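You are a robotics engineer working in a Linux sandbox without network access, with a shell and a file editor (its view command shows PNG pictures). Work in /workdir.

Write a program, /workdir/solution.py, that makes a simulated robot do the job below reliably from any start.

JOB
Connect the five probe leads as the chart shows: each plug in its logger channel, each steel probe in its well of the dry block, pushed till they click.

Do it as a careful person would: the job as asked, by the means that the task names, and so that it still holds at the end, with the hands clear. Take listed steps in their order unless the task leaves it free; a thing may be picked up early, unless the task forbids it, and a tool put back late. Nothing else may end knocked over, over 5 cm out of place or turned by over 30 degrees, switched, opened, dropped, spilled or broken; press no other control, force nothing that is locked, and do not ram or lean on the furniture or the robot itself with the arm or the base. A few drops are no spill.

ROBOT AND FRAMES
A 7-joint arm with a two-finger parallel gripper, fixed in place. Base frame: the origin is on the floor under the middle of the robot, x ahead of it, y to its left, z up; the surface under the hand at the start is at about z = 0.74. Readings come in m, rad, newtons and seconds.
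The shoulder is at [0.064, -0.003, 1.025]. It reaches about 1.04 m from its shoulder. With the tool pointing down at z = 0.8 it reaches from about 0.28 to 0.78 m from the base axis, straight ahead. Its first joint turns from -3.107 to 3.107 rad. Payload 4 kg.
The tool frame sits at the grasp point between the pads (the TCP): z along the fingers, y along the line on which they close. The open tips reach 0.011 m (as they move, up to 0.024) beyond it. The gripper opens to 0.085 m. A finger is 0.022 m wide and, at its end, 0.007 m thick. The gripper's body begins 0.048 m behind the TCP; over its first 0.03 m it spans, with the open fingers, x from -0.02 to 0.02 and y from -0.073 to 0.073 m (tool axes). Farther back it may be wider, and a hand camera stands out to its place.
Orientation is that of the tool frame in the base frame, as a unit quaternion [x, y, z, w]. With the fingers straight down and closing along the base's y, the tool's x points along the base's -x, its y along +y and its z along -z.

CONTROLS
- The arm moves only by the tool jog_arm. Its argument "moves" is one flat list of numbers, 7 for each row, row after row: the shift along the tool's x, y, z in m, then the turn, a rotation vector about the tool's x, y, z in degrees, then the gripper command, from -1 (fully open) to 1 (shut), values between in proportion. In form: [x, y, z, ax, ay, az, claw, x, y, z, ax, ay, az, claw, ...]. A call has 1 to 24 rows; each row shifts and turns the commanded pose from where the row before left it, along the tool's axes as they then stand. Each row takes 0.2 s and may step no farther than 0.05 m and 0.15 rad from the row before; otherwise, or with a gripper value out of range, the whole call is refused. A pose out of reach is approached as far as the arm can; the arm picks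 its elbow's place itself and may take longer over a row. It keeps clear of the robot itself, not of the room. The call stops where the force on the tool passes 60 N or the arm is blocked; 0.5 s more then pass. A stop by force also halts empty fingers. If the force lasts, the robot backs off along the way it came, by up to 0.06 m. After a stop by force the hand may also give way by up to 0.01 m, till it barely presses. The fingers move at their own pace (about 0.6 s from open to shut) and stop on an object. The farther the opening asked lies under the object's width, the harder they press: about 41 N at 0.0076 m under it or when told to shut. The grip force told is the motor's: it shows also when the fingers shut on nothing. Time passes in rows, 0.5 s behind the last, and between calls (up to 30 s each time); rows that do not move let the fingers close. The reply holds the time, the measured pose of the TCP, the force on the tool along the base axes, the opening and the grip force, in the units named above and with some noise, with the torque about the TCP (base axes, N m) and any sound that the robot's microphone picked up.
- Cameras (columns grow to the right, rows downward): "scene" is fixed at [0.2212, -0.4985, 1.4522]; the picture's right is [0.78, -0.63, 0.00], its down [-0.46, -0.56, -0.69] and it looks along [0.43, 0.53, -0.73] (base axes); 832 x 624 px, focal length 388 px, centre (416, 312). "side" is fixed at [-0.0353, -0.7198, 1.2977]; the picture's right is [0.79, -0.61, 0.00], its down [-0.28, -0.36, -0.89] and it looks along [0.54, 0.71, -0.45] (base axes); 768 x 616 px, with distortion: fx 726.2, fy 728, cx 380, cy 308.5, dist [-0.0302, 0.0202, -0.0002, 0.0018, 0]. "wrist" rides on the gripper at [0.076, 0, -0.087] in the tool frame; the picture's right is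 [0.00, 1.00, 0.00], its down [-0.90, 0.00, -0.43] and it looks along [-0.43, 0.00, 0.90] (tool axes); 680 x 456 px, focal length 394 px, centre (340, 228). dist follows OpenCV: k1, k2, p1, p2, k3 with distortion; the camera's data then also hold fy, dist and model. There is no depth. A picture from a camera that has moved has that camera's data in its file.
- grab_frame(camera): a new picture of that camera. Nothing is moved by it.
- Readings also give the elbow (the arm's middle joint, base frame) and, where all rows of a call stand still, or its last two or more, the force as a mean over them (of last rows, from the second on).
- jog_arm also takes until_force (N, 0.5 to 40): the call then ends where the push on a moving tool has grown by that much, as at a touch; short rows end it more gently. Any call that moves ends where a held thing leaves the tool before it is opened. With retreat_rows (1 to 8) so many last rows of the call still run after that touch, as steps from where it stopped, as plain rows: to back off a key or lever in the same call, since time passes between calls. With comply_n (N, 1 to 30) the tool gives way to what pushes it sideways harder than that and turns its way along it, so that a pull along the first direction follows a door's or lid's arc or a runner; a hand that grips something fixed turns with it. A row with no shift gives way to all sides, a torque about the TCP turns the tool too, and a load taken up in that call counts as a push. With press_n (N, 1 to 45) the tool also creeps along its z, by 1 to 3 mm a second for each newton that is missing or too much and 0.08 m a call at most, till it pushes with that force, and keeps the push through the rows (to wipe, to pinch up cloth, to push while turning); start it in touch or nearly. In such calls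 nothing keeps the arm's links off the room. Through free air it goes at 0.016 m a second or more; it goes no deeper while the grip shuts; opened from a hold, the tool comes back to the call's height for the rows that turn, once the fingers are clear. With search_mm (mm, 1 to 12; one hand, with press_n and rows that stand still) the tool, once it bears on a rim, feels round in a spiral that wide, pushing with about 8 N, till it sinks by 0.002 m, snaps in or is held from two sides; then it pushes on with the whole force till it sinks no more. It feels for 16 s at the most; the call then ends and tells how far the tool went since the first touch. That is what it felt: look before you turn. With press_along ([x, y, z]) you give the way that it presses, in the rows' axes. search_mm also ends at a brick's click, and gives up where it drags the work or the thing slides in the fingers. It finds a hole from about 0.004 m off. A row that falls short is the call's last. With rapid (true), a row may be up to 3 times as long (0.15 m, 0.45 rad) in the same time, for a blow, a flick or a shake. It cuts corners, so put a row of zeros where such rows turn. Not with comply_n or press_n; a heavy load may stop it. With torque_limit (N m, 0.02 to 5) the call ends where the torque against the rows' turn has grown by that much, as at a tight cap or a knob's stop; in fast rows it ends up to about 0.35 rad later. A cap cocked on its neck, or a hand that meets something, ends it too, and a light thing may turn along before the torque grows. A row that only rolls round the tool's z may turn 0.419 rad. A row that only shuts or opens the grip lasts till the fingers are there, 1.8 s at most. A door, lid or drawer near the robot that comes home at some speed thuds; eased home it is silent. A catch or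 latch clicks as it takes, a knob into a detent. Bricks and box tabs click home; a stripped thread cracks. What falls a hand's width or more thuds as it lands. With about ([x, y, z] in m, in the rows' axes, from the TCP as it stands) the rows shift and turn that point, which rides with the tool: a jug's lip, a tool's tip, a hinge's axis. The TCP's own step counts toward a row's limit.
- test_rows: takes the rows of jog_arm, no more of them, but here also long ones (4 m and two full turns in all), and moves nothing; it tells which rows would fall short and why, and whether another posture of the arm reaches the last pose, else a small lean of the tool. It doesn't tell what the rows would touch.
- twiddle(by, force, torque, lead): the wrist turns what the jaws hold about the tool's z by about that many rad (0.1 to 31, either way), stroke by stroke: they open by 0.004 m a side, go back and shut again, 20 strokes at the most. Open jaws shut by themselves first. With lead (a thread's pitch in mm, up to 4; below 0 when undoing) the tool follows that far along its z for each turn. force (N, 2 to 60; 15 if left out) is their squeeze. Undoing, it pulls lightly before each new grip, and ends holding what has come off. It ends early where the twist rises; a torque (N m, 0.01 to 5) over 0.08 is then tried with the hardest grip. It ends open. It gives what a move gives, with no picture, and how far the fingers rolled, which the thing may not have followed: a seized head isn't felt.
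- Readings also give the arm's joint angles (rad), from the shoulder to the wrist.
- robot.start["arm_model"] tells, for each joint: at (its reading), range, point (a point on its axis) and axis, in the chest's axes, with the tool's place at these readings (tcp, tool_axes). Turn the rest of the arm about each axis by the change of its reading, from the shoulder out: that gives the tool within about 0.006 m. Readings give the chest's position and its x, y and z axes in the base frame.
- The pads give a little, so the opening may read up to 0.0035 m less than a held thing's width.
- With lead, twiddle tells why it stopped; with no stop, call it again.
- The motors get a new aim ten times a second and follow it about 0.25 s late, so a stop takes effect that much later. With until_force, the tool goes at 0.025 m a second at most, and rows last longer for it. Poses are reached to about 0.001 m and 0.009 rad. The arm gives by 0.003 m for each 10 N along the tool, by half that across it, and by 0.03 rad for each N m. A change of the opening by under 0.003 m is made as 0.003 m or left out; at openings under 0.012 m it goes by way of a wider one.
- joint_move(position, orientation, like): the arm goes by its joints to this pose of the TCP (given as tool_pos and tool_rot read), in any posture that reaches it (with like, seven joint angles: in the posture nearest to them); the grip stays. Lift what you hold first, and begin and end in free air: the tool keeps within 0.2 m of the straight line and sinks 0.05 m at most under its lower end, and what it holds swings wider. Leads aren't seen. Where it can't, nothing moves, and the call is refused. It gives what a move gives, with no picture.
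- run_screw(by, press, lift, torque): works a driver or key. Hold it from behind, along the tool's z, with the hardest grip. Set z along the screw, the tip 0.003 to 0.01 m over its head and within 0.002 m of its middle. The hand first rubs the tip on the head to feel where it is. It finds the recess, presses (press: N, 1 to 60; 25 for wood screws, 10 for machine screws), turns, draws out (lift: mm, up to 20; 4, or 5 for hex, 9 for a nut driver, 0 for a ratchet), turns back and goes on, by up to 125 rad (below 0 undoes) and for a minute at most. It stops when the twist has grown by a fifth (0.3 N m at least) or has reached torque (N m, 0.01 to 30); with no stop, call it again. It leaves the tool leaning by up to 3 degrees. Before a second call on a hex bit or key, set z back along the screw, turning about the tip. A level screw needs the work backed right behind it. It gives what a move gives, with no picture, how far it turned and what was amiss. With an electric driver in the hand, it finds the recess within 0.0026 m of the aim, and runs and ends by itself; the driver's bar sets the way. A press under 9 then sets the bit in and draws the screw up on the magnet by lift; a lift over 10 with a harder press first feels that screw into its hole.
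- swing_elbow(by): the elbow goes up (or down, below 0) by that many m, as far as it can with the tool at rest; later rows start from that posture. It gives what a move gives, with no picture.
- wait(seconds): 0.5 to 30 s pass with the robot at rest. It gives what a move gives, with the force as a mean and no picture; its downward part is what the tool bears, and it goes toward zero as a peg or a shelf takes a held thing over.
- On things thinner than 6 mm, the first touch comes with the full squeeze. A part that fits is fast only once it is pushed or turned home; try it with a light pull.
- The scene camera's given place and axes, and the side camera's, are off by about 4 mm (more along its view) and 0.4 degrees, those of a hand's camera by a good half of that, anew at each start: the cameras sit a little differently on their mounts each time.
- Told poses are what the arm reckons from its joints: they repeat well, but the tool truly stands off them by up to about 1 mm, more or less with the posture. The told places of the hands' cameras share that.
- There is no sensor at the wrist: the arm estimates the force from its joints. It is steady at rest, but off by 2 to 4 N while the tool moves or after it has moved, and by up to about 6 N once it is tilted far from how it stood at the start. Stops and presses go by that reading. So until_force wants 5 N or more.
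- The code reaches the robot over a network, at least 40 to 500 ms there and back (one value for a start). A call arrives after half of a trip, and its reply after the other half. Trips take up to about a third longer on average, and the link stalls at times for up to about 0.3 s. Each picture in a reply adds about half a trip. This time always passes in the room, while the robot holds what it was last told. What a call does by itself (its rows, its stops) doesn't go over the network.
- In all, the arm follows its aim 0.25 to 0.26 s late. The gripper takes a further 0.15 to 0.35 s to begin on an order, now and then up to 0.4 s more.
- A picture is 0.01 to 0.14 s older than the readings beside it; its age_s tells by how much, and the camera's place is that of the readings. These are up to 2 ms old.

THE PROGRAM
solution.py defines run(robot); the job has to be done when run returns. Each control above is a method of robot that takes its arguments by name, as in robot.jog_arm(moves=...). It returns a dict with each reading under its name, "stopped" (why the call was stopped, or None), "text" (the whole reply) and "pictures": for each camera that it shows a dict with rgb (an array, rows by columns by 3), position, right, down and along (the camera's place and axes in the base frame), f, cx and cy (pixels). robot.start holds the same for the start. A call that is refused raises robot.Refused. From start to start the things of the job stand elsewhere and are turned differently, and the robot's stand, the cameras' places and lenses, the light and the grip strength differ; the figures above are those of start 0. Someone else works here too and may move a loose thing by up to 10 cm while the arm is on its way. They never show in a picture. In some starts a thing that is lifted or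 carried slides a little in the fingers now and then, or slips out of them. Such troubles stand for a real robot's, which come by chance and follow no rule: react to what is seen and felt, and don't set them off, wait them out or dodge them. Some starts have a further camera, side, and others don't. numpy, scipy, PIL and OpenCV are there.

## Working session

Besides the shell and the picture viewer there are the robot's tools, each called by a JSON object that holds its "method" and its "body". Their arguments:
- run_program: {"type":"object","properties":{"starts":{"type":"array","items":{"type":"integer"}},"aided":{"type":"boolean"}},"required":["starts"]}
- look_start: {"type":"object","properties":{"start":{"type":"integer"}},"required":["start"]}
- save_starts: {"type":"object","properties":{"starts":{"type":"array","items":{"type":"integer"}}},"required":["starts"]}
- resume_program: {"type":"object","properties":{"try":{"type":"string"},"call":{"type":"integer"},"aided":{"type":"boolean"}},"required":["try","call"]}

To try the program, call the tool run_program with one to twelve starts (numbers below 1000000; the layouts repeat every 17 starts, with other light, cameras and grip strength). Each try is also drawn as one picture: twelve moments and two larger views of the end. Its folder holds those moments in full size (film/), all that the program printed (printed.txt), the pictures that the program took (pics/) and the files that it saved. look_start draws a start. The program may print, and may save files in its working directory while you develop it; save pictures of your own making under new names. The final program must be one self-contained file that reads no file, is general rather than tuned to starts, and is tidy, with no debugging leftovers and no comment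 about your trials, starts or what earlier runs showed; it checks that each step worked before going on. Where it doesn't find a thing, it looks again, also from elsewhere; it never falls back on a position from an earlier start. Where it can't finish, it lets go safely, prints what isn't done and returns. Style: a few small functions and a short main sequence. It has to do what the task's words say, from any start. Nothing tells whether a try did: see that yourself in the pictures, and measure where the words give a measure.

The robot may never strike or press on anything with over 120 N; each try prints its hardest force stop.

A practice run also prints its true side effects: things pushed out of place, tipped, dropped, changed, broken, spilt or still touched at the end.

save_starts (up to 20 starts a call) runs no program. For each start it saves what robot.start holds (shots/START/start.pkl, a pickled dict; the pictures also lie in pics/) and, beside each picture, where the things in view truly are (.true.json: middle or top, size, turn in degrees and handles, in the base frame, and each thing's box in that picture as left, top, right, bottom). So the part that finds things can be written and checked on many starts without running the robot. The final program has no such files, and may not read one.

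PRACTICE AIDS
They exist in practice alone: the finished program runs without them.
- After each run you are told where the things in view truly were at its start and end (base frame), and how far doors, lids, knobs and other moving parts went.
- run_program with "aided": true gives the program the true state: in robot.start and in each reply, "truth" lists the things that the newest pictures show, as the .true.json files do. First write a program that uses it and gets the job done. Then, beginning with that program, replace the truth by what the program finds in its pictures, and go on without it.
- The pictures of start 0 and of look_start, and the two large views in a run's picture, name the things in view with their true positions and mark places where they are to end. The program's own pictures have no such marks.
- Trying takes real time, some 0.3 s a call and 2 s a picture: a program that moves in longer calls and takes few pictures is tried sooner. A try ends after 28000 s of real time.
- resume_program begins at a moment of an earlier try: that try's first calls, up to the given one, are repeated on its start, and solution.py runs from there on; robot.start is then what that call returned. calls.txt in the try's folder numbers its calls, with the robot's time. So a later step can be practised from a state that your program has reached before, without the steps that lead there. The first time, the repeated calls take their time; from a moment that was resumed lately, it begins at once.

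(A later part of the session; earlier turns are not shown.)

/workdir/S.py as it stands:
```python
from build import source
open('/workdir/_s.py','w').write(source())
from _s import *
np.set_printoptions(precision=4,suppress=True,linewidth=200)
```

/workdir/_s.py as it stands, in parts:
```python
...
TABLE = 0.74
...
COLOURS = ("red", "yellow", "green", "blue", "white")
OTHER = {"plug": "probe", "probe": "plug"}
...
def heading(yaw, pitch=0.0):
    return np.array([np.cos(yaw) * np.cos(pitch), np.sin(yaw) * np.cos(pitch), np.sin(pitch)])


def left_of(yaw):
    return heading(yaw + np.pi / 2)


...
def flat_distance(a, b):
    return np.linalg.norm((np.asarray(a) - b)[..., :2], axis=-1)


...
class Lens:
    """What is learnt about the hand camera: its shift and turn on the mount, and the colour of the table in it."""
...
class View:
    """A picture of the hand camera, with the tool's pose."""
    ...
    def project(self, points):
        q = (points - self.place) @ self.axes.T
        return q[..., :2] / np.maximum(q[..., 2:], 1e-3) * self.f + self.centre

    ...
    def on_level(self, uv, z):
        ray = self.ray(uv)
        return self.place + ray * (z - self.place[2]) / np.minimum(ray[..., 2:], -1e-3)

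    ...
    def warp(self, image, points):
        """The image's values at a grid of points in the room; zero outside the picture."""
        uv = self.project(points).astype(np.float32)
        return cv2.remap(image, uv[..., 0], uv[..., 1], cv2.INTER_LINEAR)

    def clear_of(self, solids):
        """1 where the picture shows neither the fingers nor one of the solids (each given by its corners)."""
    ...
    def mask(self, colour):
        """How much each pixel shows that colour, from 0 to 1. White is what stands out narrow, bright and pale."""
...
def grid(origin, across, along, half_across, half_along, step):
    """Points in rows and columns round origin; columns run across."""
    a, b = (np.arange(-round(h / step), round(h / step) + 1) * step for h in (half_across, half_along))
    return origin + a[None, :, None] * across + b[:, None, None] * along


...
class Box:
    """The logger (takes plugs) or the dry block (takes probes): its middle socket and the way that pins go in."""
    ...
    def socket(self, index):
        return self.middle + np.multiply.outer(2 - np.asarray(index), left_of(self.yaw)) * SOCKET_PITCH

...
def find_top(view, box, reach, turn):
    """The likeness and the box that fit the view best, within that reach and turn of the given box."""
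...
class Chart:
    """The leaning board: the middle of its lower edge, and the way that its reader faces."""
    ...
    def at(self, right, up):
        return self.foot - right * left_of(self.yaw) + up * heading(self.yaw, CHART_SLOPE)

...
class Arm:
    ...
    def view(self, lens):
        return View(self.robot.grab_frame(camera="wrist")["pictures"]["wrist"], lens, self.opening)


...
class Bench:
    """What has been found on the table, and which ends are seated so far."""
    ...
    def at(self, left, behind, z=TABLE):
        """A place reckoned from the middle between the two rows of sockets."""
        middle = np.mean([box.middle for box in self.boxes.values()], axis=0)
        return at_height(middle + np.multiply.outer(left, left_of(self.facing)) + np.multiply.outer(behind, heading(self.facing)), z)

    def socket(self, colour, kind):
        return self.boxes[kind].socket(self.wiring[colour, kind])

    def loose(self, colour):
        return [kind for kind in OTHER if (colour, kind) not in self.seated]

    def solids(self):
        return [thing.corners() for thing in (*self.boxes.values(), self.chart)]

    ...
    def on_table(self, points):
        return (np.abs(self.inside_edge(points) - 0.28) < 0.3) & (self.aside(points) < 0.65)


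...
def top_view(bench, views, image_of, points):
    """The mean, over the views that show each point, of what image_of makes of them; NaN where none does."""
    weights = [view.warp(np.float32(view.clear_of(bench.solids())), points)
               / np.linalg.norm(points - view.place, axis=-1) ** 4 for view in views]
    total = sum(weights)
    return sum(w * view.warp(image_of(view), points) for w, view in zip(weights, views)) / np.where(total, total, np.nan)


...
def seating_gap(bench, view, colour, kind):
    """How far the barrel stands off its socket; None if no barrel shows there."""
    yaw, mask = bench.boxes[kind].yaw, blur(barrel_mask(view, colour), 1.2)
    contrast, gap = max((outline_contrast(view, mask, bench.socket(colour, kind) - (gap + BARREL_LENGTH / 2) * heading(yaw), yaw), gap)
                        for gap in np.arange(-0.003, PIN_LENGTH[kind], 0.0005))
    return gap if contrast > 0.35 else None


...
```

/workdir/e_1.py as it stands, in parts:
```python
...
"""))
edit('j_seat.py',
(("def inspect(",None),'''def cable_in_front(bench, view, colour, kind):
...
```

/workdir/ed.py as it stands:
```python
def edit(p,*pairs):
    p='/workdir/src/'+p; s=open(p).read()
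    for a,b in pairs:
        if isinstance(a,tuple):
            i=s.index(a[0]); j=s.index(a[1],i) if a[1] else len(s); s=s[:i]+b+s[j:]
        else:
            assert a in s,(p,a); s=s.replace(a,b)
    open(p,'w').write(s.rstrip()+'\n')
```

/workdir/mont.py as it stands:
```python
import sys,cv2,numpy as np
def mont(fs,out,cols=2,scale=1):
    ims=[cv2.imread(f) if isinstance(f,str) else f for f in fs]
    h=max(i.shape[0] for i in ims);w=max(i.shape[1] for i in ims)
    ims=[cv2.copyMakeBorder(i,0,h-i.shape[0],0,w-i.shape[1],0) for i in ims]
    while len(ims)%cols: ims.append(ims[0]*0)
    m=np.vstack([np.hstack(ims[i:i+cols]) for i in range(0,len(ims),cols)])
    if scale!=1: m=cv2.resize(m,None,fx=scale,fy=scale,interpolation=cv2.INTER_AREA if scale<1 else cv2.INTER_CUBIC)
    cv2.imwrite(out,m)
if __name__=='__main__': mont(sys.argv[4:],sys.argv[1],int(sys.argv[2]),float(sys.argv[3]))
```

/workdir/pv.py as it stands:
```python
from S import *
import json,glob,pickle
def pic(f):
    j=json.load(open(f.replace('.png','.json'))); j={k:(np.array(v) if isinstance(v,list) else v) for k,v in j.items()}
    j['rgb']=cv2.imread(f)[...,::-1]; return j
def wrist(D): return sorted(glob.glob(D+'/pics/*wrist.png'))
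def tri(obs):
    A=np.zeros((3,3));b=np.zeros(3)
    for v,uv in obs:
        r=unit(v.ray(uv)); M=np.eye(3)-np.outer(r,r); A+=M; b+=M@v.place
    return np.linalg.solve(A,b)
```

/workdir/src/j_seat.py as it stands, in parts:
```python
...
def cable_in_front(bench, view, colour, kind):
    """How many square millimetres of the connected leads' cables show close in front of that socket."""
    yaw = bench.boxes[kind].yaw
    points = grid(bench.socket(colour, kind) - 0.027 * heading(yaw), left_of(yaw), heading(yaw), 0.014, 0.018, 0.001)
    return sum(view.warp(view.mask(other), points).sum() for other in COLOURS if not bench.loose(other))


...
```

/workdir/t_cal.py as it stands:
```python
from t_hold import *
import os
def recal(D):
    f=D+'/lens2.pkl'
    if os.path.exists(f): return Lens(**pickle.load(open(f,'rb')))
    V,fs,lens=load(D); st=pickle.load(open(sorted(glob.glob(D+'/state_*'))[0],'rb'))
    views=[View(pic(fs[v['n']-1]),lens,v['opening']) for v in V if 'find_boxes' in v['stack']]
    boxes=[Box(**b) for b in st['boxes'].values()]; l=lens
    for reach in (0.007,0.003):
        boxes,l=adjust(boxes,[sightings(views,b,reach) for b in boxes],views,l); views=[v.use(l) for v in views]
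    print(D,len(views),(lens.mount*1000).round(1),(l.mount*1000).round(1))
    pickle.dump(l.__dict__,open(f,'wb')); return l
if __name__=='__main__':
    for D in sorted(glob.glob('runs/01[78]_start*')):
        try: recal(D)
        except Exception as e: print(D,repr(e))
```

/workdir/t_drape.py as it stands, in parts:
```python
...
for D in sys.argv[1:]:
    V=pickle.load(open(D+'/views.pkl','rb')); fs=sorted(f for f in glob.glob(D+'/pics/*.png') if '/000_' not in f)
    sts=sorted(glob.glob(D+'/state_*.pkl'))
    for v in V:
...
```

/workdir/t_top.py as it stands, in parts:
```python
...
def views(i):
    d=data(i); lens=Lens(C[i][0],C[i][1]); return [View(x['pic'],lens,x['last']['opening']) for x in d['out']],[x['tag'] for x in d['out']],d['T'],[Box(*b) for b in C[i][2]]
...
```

View /workdir/v/a.png

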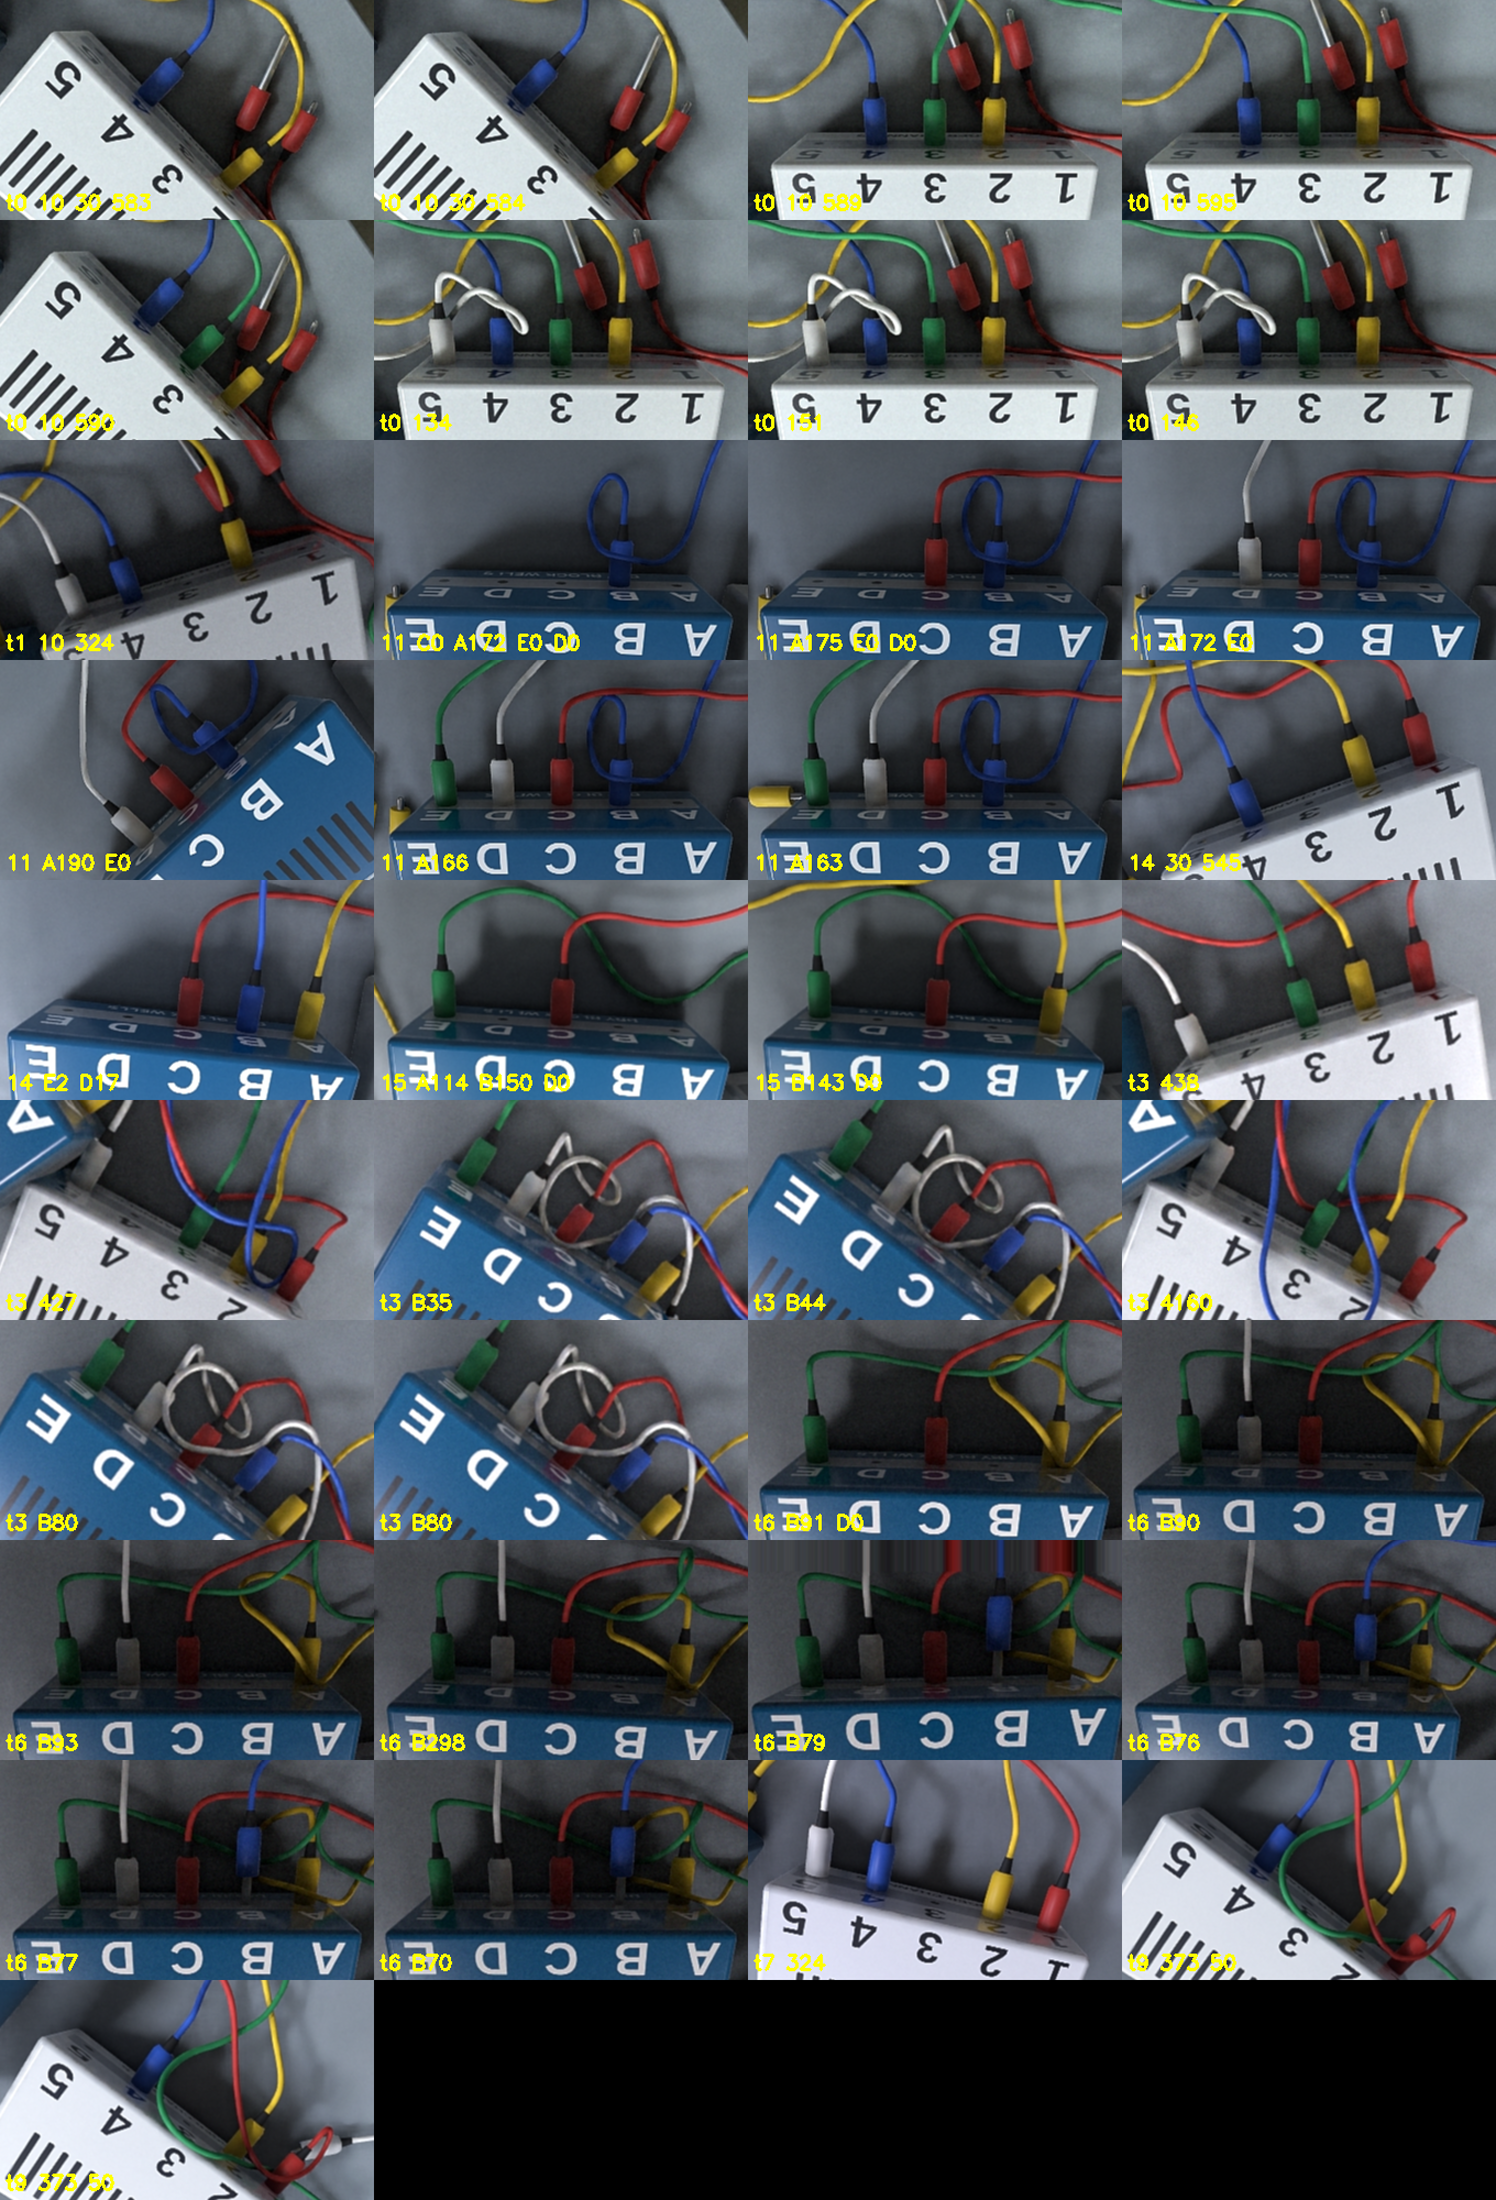

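```bash
cd /workdir && cat > e_2.py <<'EOF'
from ed import edit
edit('j_seat.py',
("""    return sum(view.warp(view.mask(other), points).sum() for other in COLOURS if not bench.loose(other))
""","""    return sum((view.warp(view.mask(other), points) > 0.6).sum() for other in COLOURS if not bench.loose(other))
"""))
EOF
python3 e_2.py; python3 t_drape.py runs/018_start* | awk '{printf "%s | ", substr($0,10)}'; echo; grep -n "in the way" -B3 runs/018_start9/log.txt | sed -E 's/ +/ /g' | cut -c1-200 | head -40
```

```text
start0 90 plug {'1': 0, '3': 0, '5': 80} | start0 104 plug {'1': 0, '3': 0, '5': 81} | start0 118 plug {'1': 0, '5': 84} | start0 132 plug {'1': 0, '5': 90} | start0 152 plug {'1': 0, '5': 87} | start0 189 plug {'1': 9} | start11 42 probe {'C': 0, 'A': 161, 'E': 0, 'D': 0} | start11 64 probe {'A': 166, 'E': 0, 'D': 0} | start11 77 probe {'A': 164, 'E': 0} | start11 93 probe {'A': 178, 'E': 0} | start11 116 probe {'A': 156} | start11 128 probe {'A': 157} | start14 69 plug {'3': 0, '5': 42} | start15 49 probe {'A': 105, 'B': 140, 'D': 0} | start15 62 probe {'B': 132, 'D': 0} | start3 109 plug {'4': 13} | start3 124 probe {'B': 6} | start3 135 probe {'B': 10} | start3 163 plug {'4': 27} | start3 164 probe {'B': 8} | start3 165 probe {'B': 6} | start3 183 probe {'B': 23} | start3 193 plug {'4': 154} | start3 194 probe {'B': 62} | start3 207 probe {'B': 69} | start6 67 probe {'B': 89, 'D': 0} | start6 80 probe {'B': 87} | start6 97 probe {'B': 91} | start6 121 probe {'B': 294} | start6 149 probe {'B': 63} | start6 150 probe {'B': 63} | start6 166 probe {'B': 67} | start6 182 probe {'B': 63} | start9 159 plug {'3': 69, '5': 0} | start9 180 plug {'3': 71, '5': 0} | 
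62- 64 152.5 labels_agree -> True
63- 64 152.5 aim -> [0.3156 0.4597 0.782 ]
64- 66 158.4 . jog_arm [0.2837, 0.4264, 0.8335] [0.1, 0.4, -0.9] ["stopped in row 6: the force on the tool changed by as much as was asked; the commanded pose now lies on the row's line, as far along 
65: 66 158.4 !! seat something is in the way in front of the socket
66- 66 158.4 set_down [ G(E(green [0.07 0.5999] y4.16 q1704) P([0.0734 0.6069 0.7668] y-2.12 t0.14 r0.00) direct=True c1.13) [0.1022 0.5432 0.74 ]]
67- 66 158.4 carry_tethered [ [0.1022 0.5432 0.74 ] P([0.2877 0.3468 0.9088] y-0.81 t0.14 r0.00)]
68- 69 171.0 set_down -> [0.2877 0.3468 0.74 ]
69: 69 171.0 !! connect something is in the way in front of the socket
--
422- 375 815.4 labels_agree -> True
423- 375 815.4 aim -> [0.2583 0.5159 0.782 ]
424- 377 821.4 . jog_arm [0.2268, 0.4829, 0.8349] [0.2, -0.6, -0.2] ["stopped in row 6: the force on the tool changed by as much as was asked; the commanded pose now lies on the row's line, as far alo
425: 377 821.4 !! seat something is in the way in front of the socket
--
427- 377 821.4 carry_tethered [ [0.0474 0.588 0.74 ] P([0.1763 0.6079 0.9087] y0.15 t0.14 r0.00)]
428- 379 832.1 . jog_arm [0.1765, 0.6079, 0.7781] [-1.2, 0.6, -0.4] ["stopped in row 14: the force on the tool changed by as much as was asked; the commanded pose now lies on the row's line, as far al
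429- 380 833.6 set_down -> [0.1763 0.6079 0.74 ]
430: 380 833.6 !! connect something is in the way in front of the socket
--
727- 634 1384.1 labels_agree -> True
728- 634 1384.1 aim -> [0.3722 0.404 0.782 ]
729- 636 1390.3 . jog_arm [0.3386, 0.3736, 0.8352] [-0.5, 0.1, -1.2] ["stopped in row 6: the force on the tool changed by as much as was asked; the commanded pose now lies on the row's line, as far al
730: 636 1390.3 !! seat something is in the way in front of the socket
731- 636 1390.3 set_down [ G(E(white [0.2123 0.6649] y3.56 q1741) P([0.2194 0.6682 0.7671] y-2.72 t0.14 r0.00) direct=True c0.00) [0.1804 0.4523 0.74 ]]
732- 636 1390.3 carry_tethered [ [0.1804 0.4523 0.74 ] P([0.0478 0.5887 0.9091] y-3.94 t0.14 r0.00)]
733- 640 1409.0 set_down -> [0.0478 0.5887 0.74 ]
734: 640 1409.0 !! connect something is in the way in front of the socket
--
795- 699 1539.7 labels_agree -> True
796- 699 1539.7 aim -> [0.3722 0.4042 0.782 ]
797- 701 1545.9 . jog_arm [0.3389, 0.3728, 0.8348] [0.3, 0.3, -1.2] ["stopped in row 6: the force on the tool changed by as much as was asked; the commanded pose now lies on the row's line, as far alo
798: 701 1545.9 !! seat something is in the way in front of the socket
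799- 701 1545.9 set_down [ G(E(white [0.0347 0.5925] y2.36 q1563) P([0.0401 0.5871 0.7667] y-3.92 t0.14 r0.00) direct=True c0.00) [0.1803 0.4519 0.74 ]]
800- 701 1545.9 carry_tethered [ [0.1803 0.4519 0.74 ] P([0.0475 0.5882 0.9087] y-3.94 t0.14 r0.00)]
801- 705 1564.4 set_down -> [0.0475 0.5882 0.74 ]
802: 705 1564.4 !! connect something is in the way in front of the socket
```

```bash
cd /workdir && cat > t_cov3.py <<'EOF'
from pv import *
import sys
from mont import mont
def load(D,k=0):
    V=pickle.load(open(D+'/views.pkl','rb')); fs=sorted(f for f in glob.glob(D+'/pics/*.png') if '/000_' not in f)
    st=pickle.load(open(sorted(glob.glob(D+'/state_*.pkl'))[k],'rb')); b=Bench(); b.boxes={k:Box(**x) for k,x in st['boxes'].items()}; b.wiring=st['wiring']; b.seated=st['seated']; b.lens=Lens(**st['lens']); b.chart=Chart(**st['chart']); b.edge=st['edge']
    b.views=[View(pic(fs[n-1]),b.lens,0.085) for n in st['views']]; return b,st
def pair(bench,views,colour,upper):
    shifts = [np.int32(np.round(gap * heading(turn)[:2])) for turn in np.arange(8) * np.pi / 8 for gap in (4, 7, 10)]
    count = 0
    for view in views:
        own, other = view.mask(colour) * view.clear_of(bench.solids()), np.maximum(view.mask(upper) - view.mask(colour), 0)
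        between = np.max([np.minimum(np.roll(own, s, (0, 1)), np.roll(own, -s, (0, 1))) for s in shifts], axis=0)
        count += bench.on_table(view.on_level(np.argwhere(between * other > 0.25)[:, ::-1], TABLE)).sum()
    return count
def top(b):
    P=grid(b.at(0,0.04),-left_of(b.facing),-heading(b.facing),0.62,0.25,0.0016)
    return np.uint8(np.nan_to_num(np.dstack([top_view(b,b.views,lambda v:v.rgb[...,i],P) for i in(2,1,0)])))
if __name__=='__main__':
  ims=[]
  for D in sys.argv[1:]:
    b,st=load(D); C={(a,u):pair(b,b.views,a,u) for a in COLOURS for u in COLOURS if a!=u}
    print(D[-7:],' '.join(f'{u[0]}/{a[0]}:{C[a,u]}-{C[u,a]}' for a,u in C if C[a,u]>3 and C[a,u]>=C[u,a]))
    im=top(b).copy(); cv2.putText(im,D[-7:],(5,25),0,0.7,(0,255,255),2); ims.append(im)
  mont(ims,'v/a.png',2,1.0)
EOF
python3 t_cov3.py runs/018_start{0,1,3,6,7,9,11,13,14,15}
```

```text
_start0 w/y:4-0 w/g:132-0 r/w:62-17
_start1 w/y:8-0 w/g:11-5 w/b:6-0 r/w:38-20
_start3 w/r:11-10 w/y:18-0 r/g:51-2 w/b:27-2
_start6 w/r:10-0 w/b:19-2 y/w:32-0 g/w:9-1
_start7 w/r:11-10 w/g:18-0 w/b:39-9
_start9 r/w:19-4 b/w:6-0
start11 w/r:23-0 w/b:17-2 y/w:12-2 g/w:17-11
start13 r/w:6-1 y/w:15-0
start14 w/r:4-0 w/g:37-0 y/w:39-3 b/w:48-0
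start15 w/r:5-4 w/y:14-0 w/b:10-4
```

View /workdir/v/a.png

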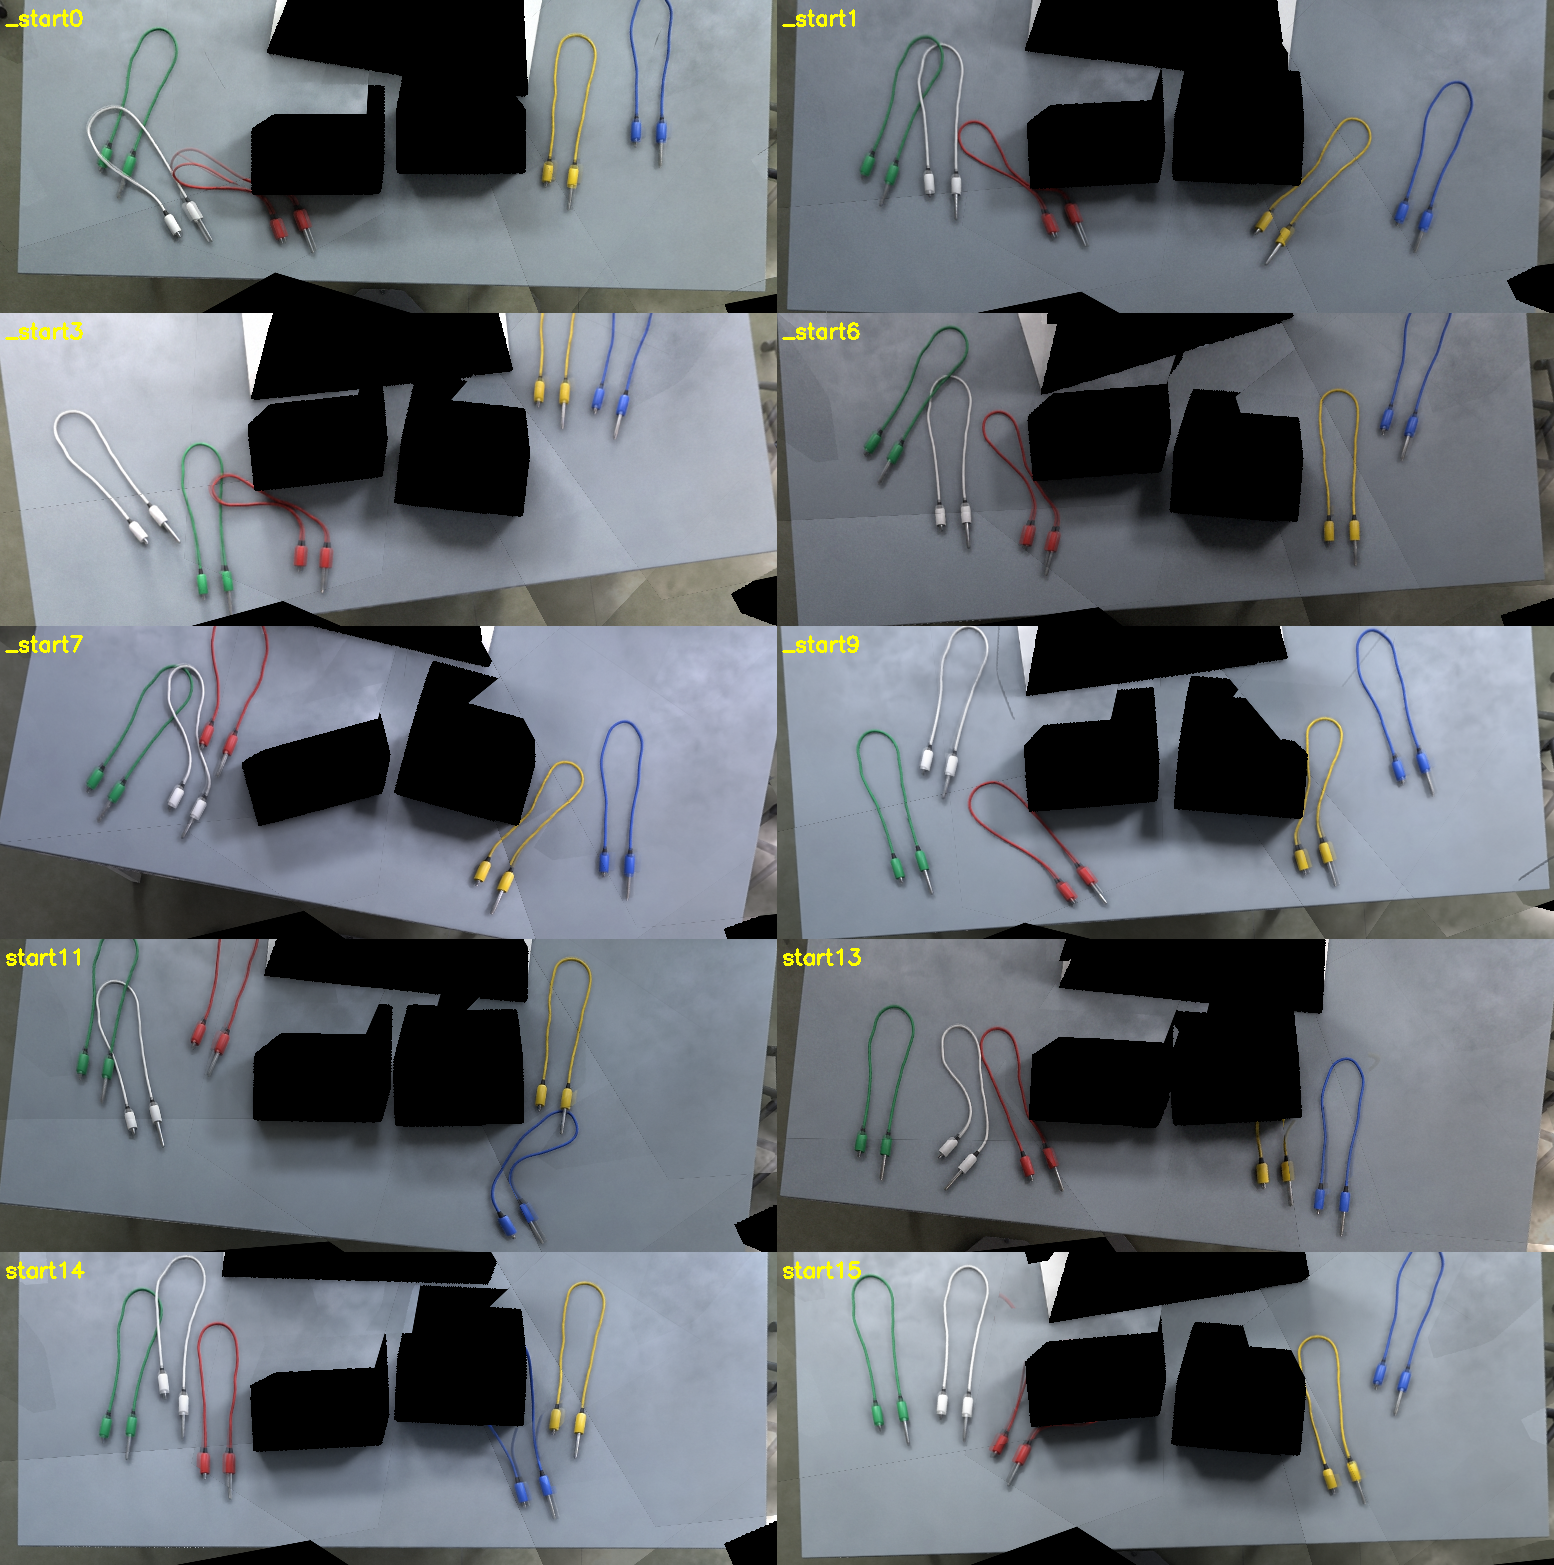

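```bash
cd /workdir && cat > t_gap.py <<'EOF'
from pv import *
import sys,re,os
from mont import mont
from t_cal import recal
ims=[]; R={}
for D in sys.argv[1:]:
    V=pickle.load(open(D+'/views.pkl','rb')); fs=sorted(f for f in glob.glob(D+'/pics/*.png') if '/000_' not in f)
    sts=sorted(glob.glob(D+'/state_*.pkl'))
    for i,v in enumerate(V):
        if 'inspect' not in v['stack']: continue
        nxt=[f for f in sts if int(f[-8:-4])>v['call']] or sts[-1:]
        st=pickle.load(open(nxt[0],'rb')); b=Bench(); b.boxes={k:Box(**x) for k,x in st['boxes'].items()}; b.wiring=st['wiring']; b.seated=st['seated']; b.lens=Lens(**st['lens'])
        view=View(pic(fs[v['n']-1]),b.lens,v['opening'])
        kind=min(OTHER,key=lambda k:flat_distance(b.boxes[k].middle,view.tool_place))
        b.boxes[kind]=find_top(view,b.boxes[kind],0.13,0.6)[1]
        for c in COLOURS:
            if (c,kind) in b.seated:
                g=seating_gap(b,view,c,kind); R.setdefault((c,kind),[]).append(np.nan if g is None else g*1000)
                if g is None or abs(g)>0.0028:
                    u=view.project(b.socket(c,kind)-0.02*heading(b.boxes[kind].yaw)); im=cv2.imread(fs[v['n']-1]); im=cv2.resize(cv2.getRectSubPix(im,(100,100),(float(u[0]),float(u[1]))),None,fx=1.5,fy=1.5)
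                    cv2.putText(im,D[-2:]+f' {c[0]} {g and round(g*1000,1)}',(2,145),0,0.5,(0,255,255),1); ims.append(im)
for k,x in sorted(R.items()): x=np.array(x); print(k,len(x),'none',np.isnan(x).sum(),np.nanpercentile(x,[0,10,50,90,100]))
mont(ims[:40],'v/a.png',10,1.0)
EOF
python3 t_gap.py runs/018_start{0,1,6,7,9,11,13,14,15,16}
```

```text
('blue', 'plug') 65 none 0 [-1.  -1.  -0.5  0.   0.5]
('blue', 'probe') 51 none 0 [-1.  -0.5  0.   0.5  1. ]
('green', 'plug') 43 none 0 [-1.  -1.  -0.5 -0.5  0. ]
('green', 'probe') 44 none 0 [-1.5 -1.  -0.5  1.   1.5]
('red', 'plug') 42 none 0 [-1.  -1.  -0.5  0.   0.5]
('red', 'probe') 41 none 0 [-1.  -1.  -0.5  1.   2. ]
('white', 'plug') 22 none 2 [-1.5 -1.  -0.5  0.   0. ]
('white', 'probe') 31 none 0 [-0.5  0.   1.   6.5  8.5]
('yellow', 'plug') 54 none 0 [-0.5 -0.5  0.   0.5  1. ]
('yellow', 'probe') 56 none 0 [-1.5 -1.  -1.   1.   1.5]
```

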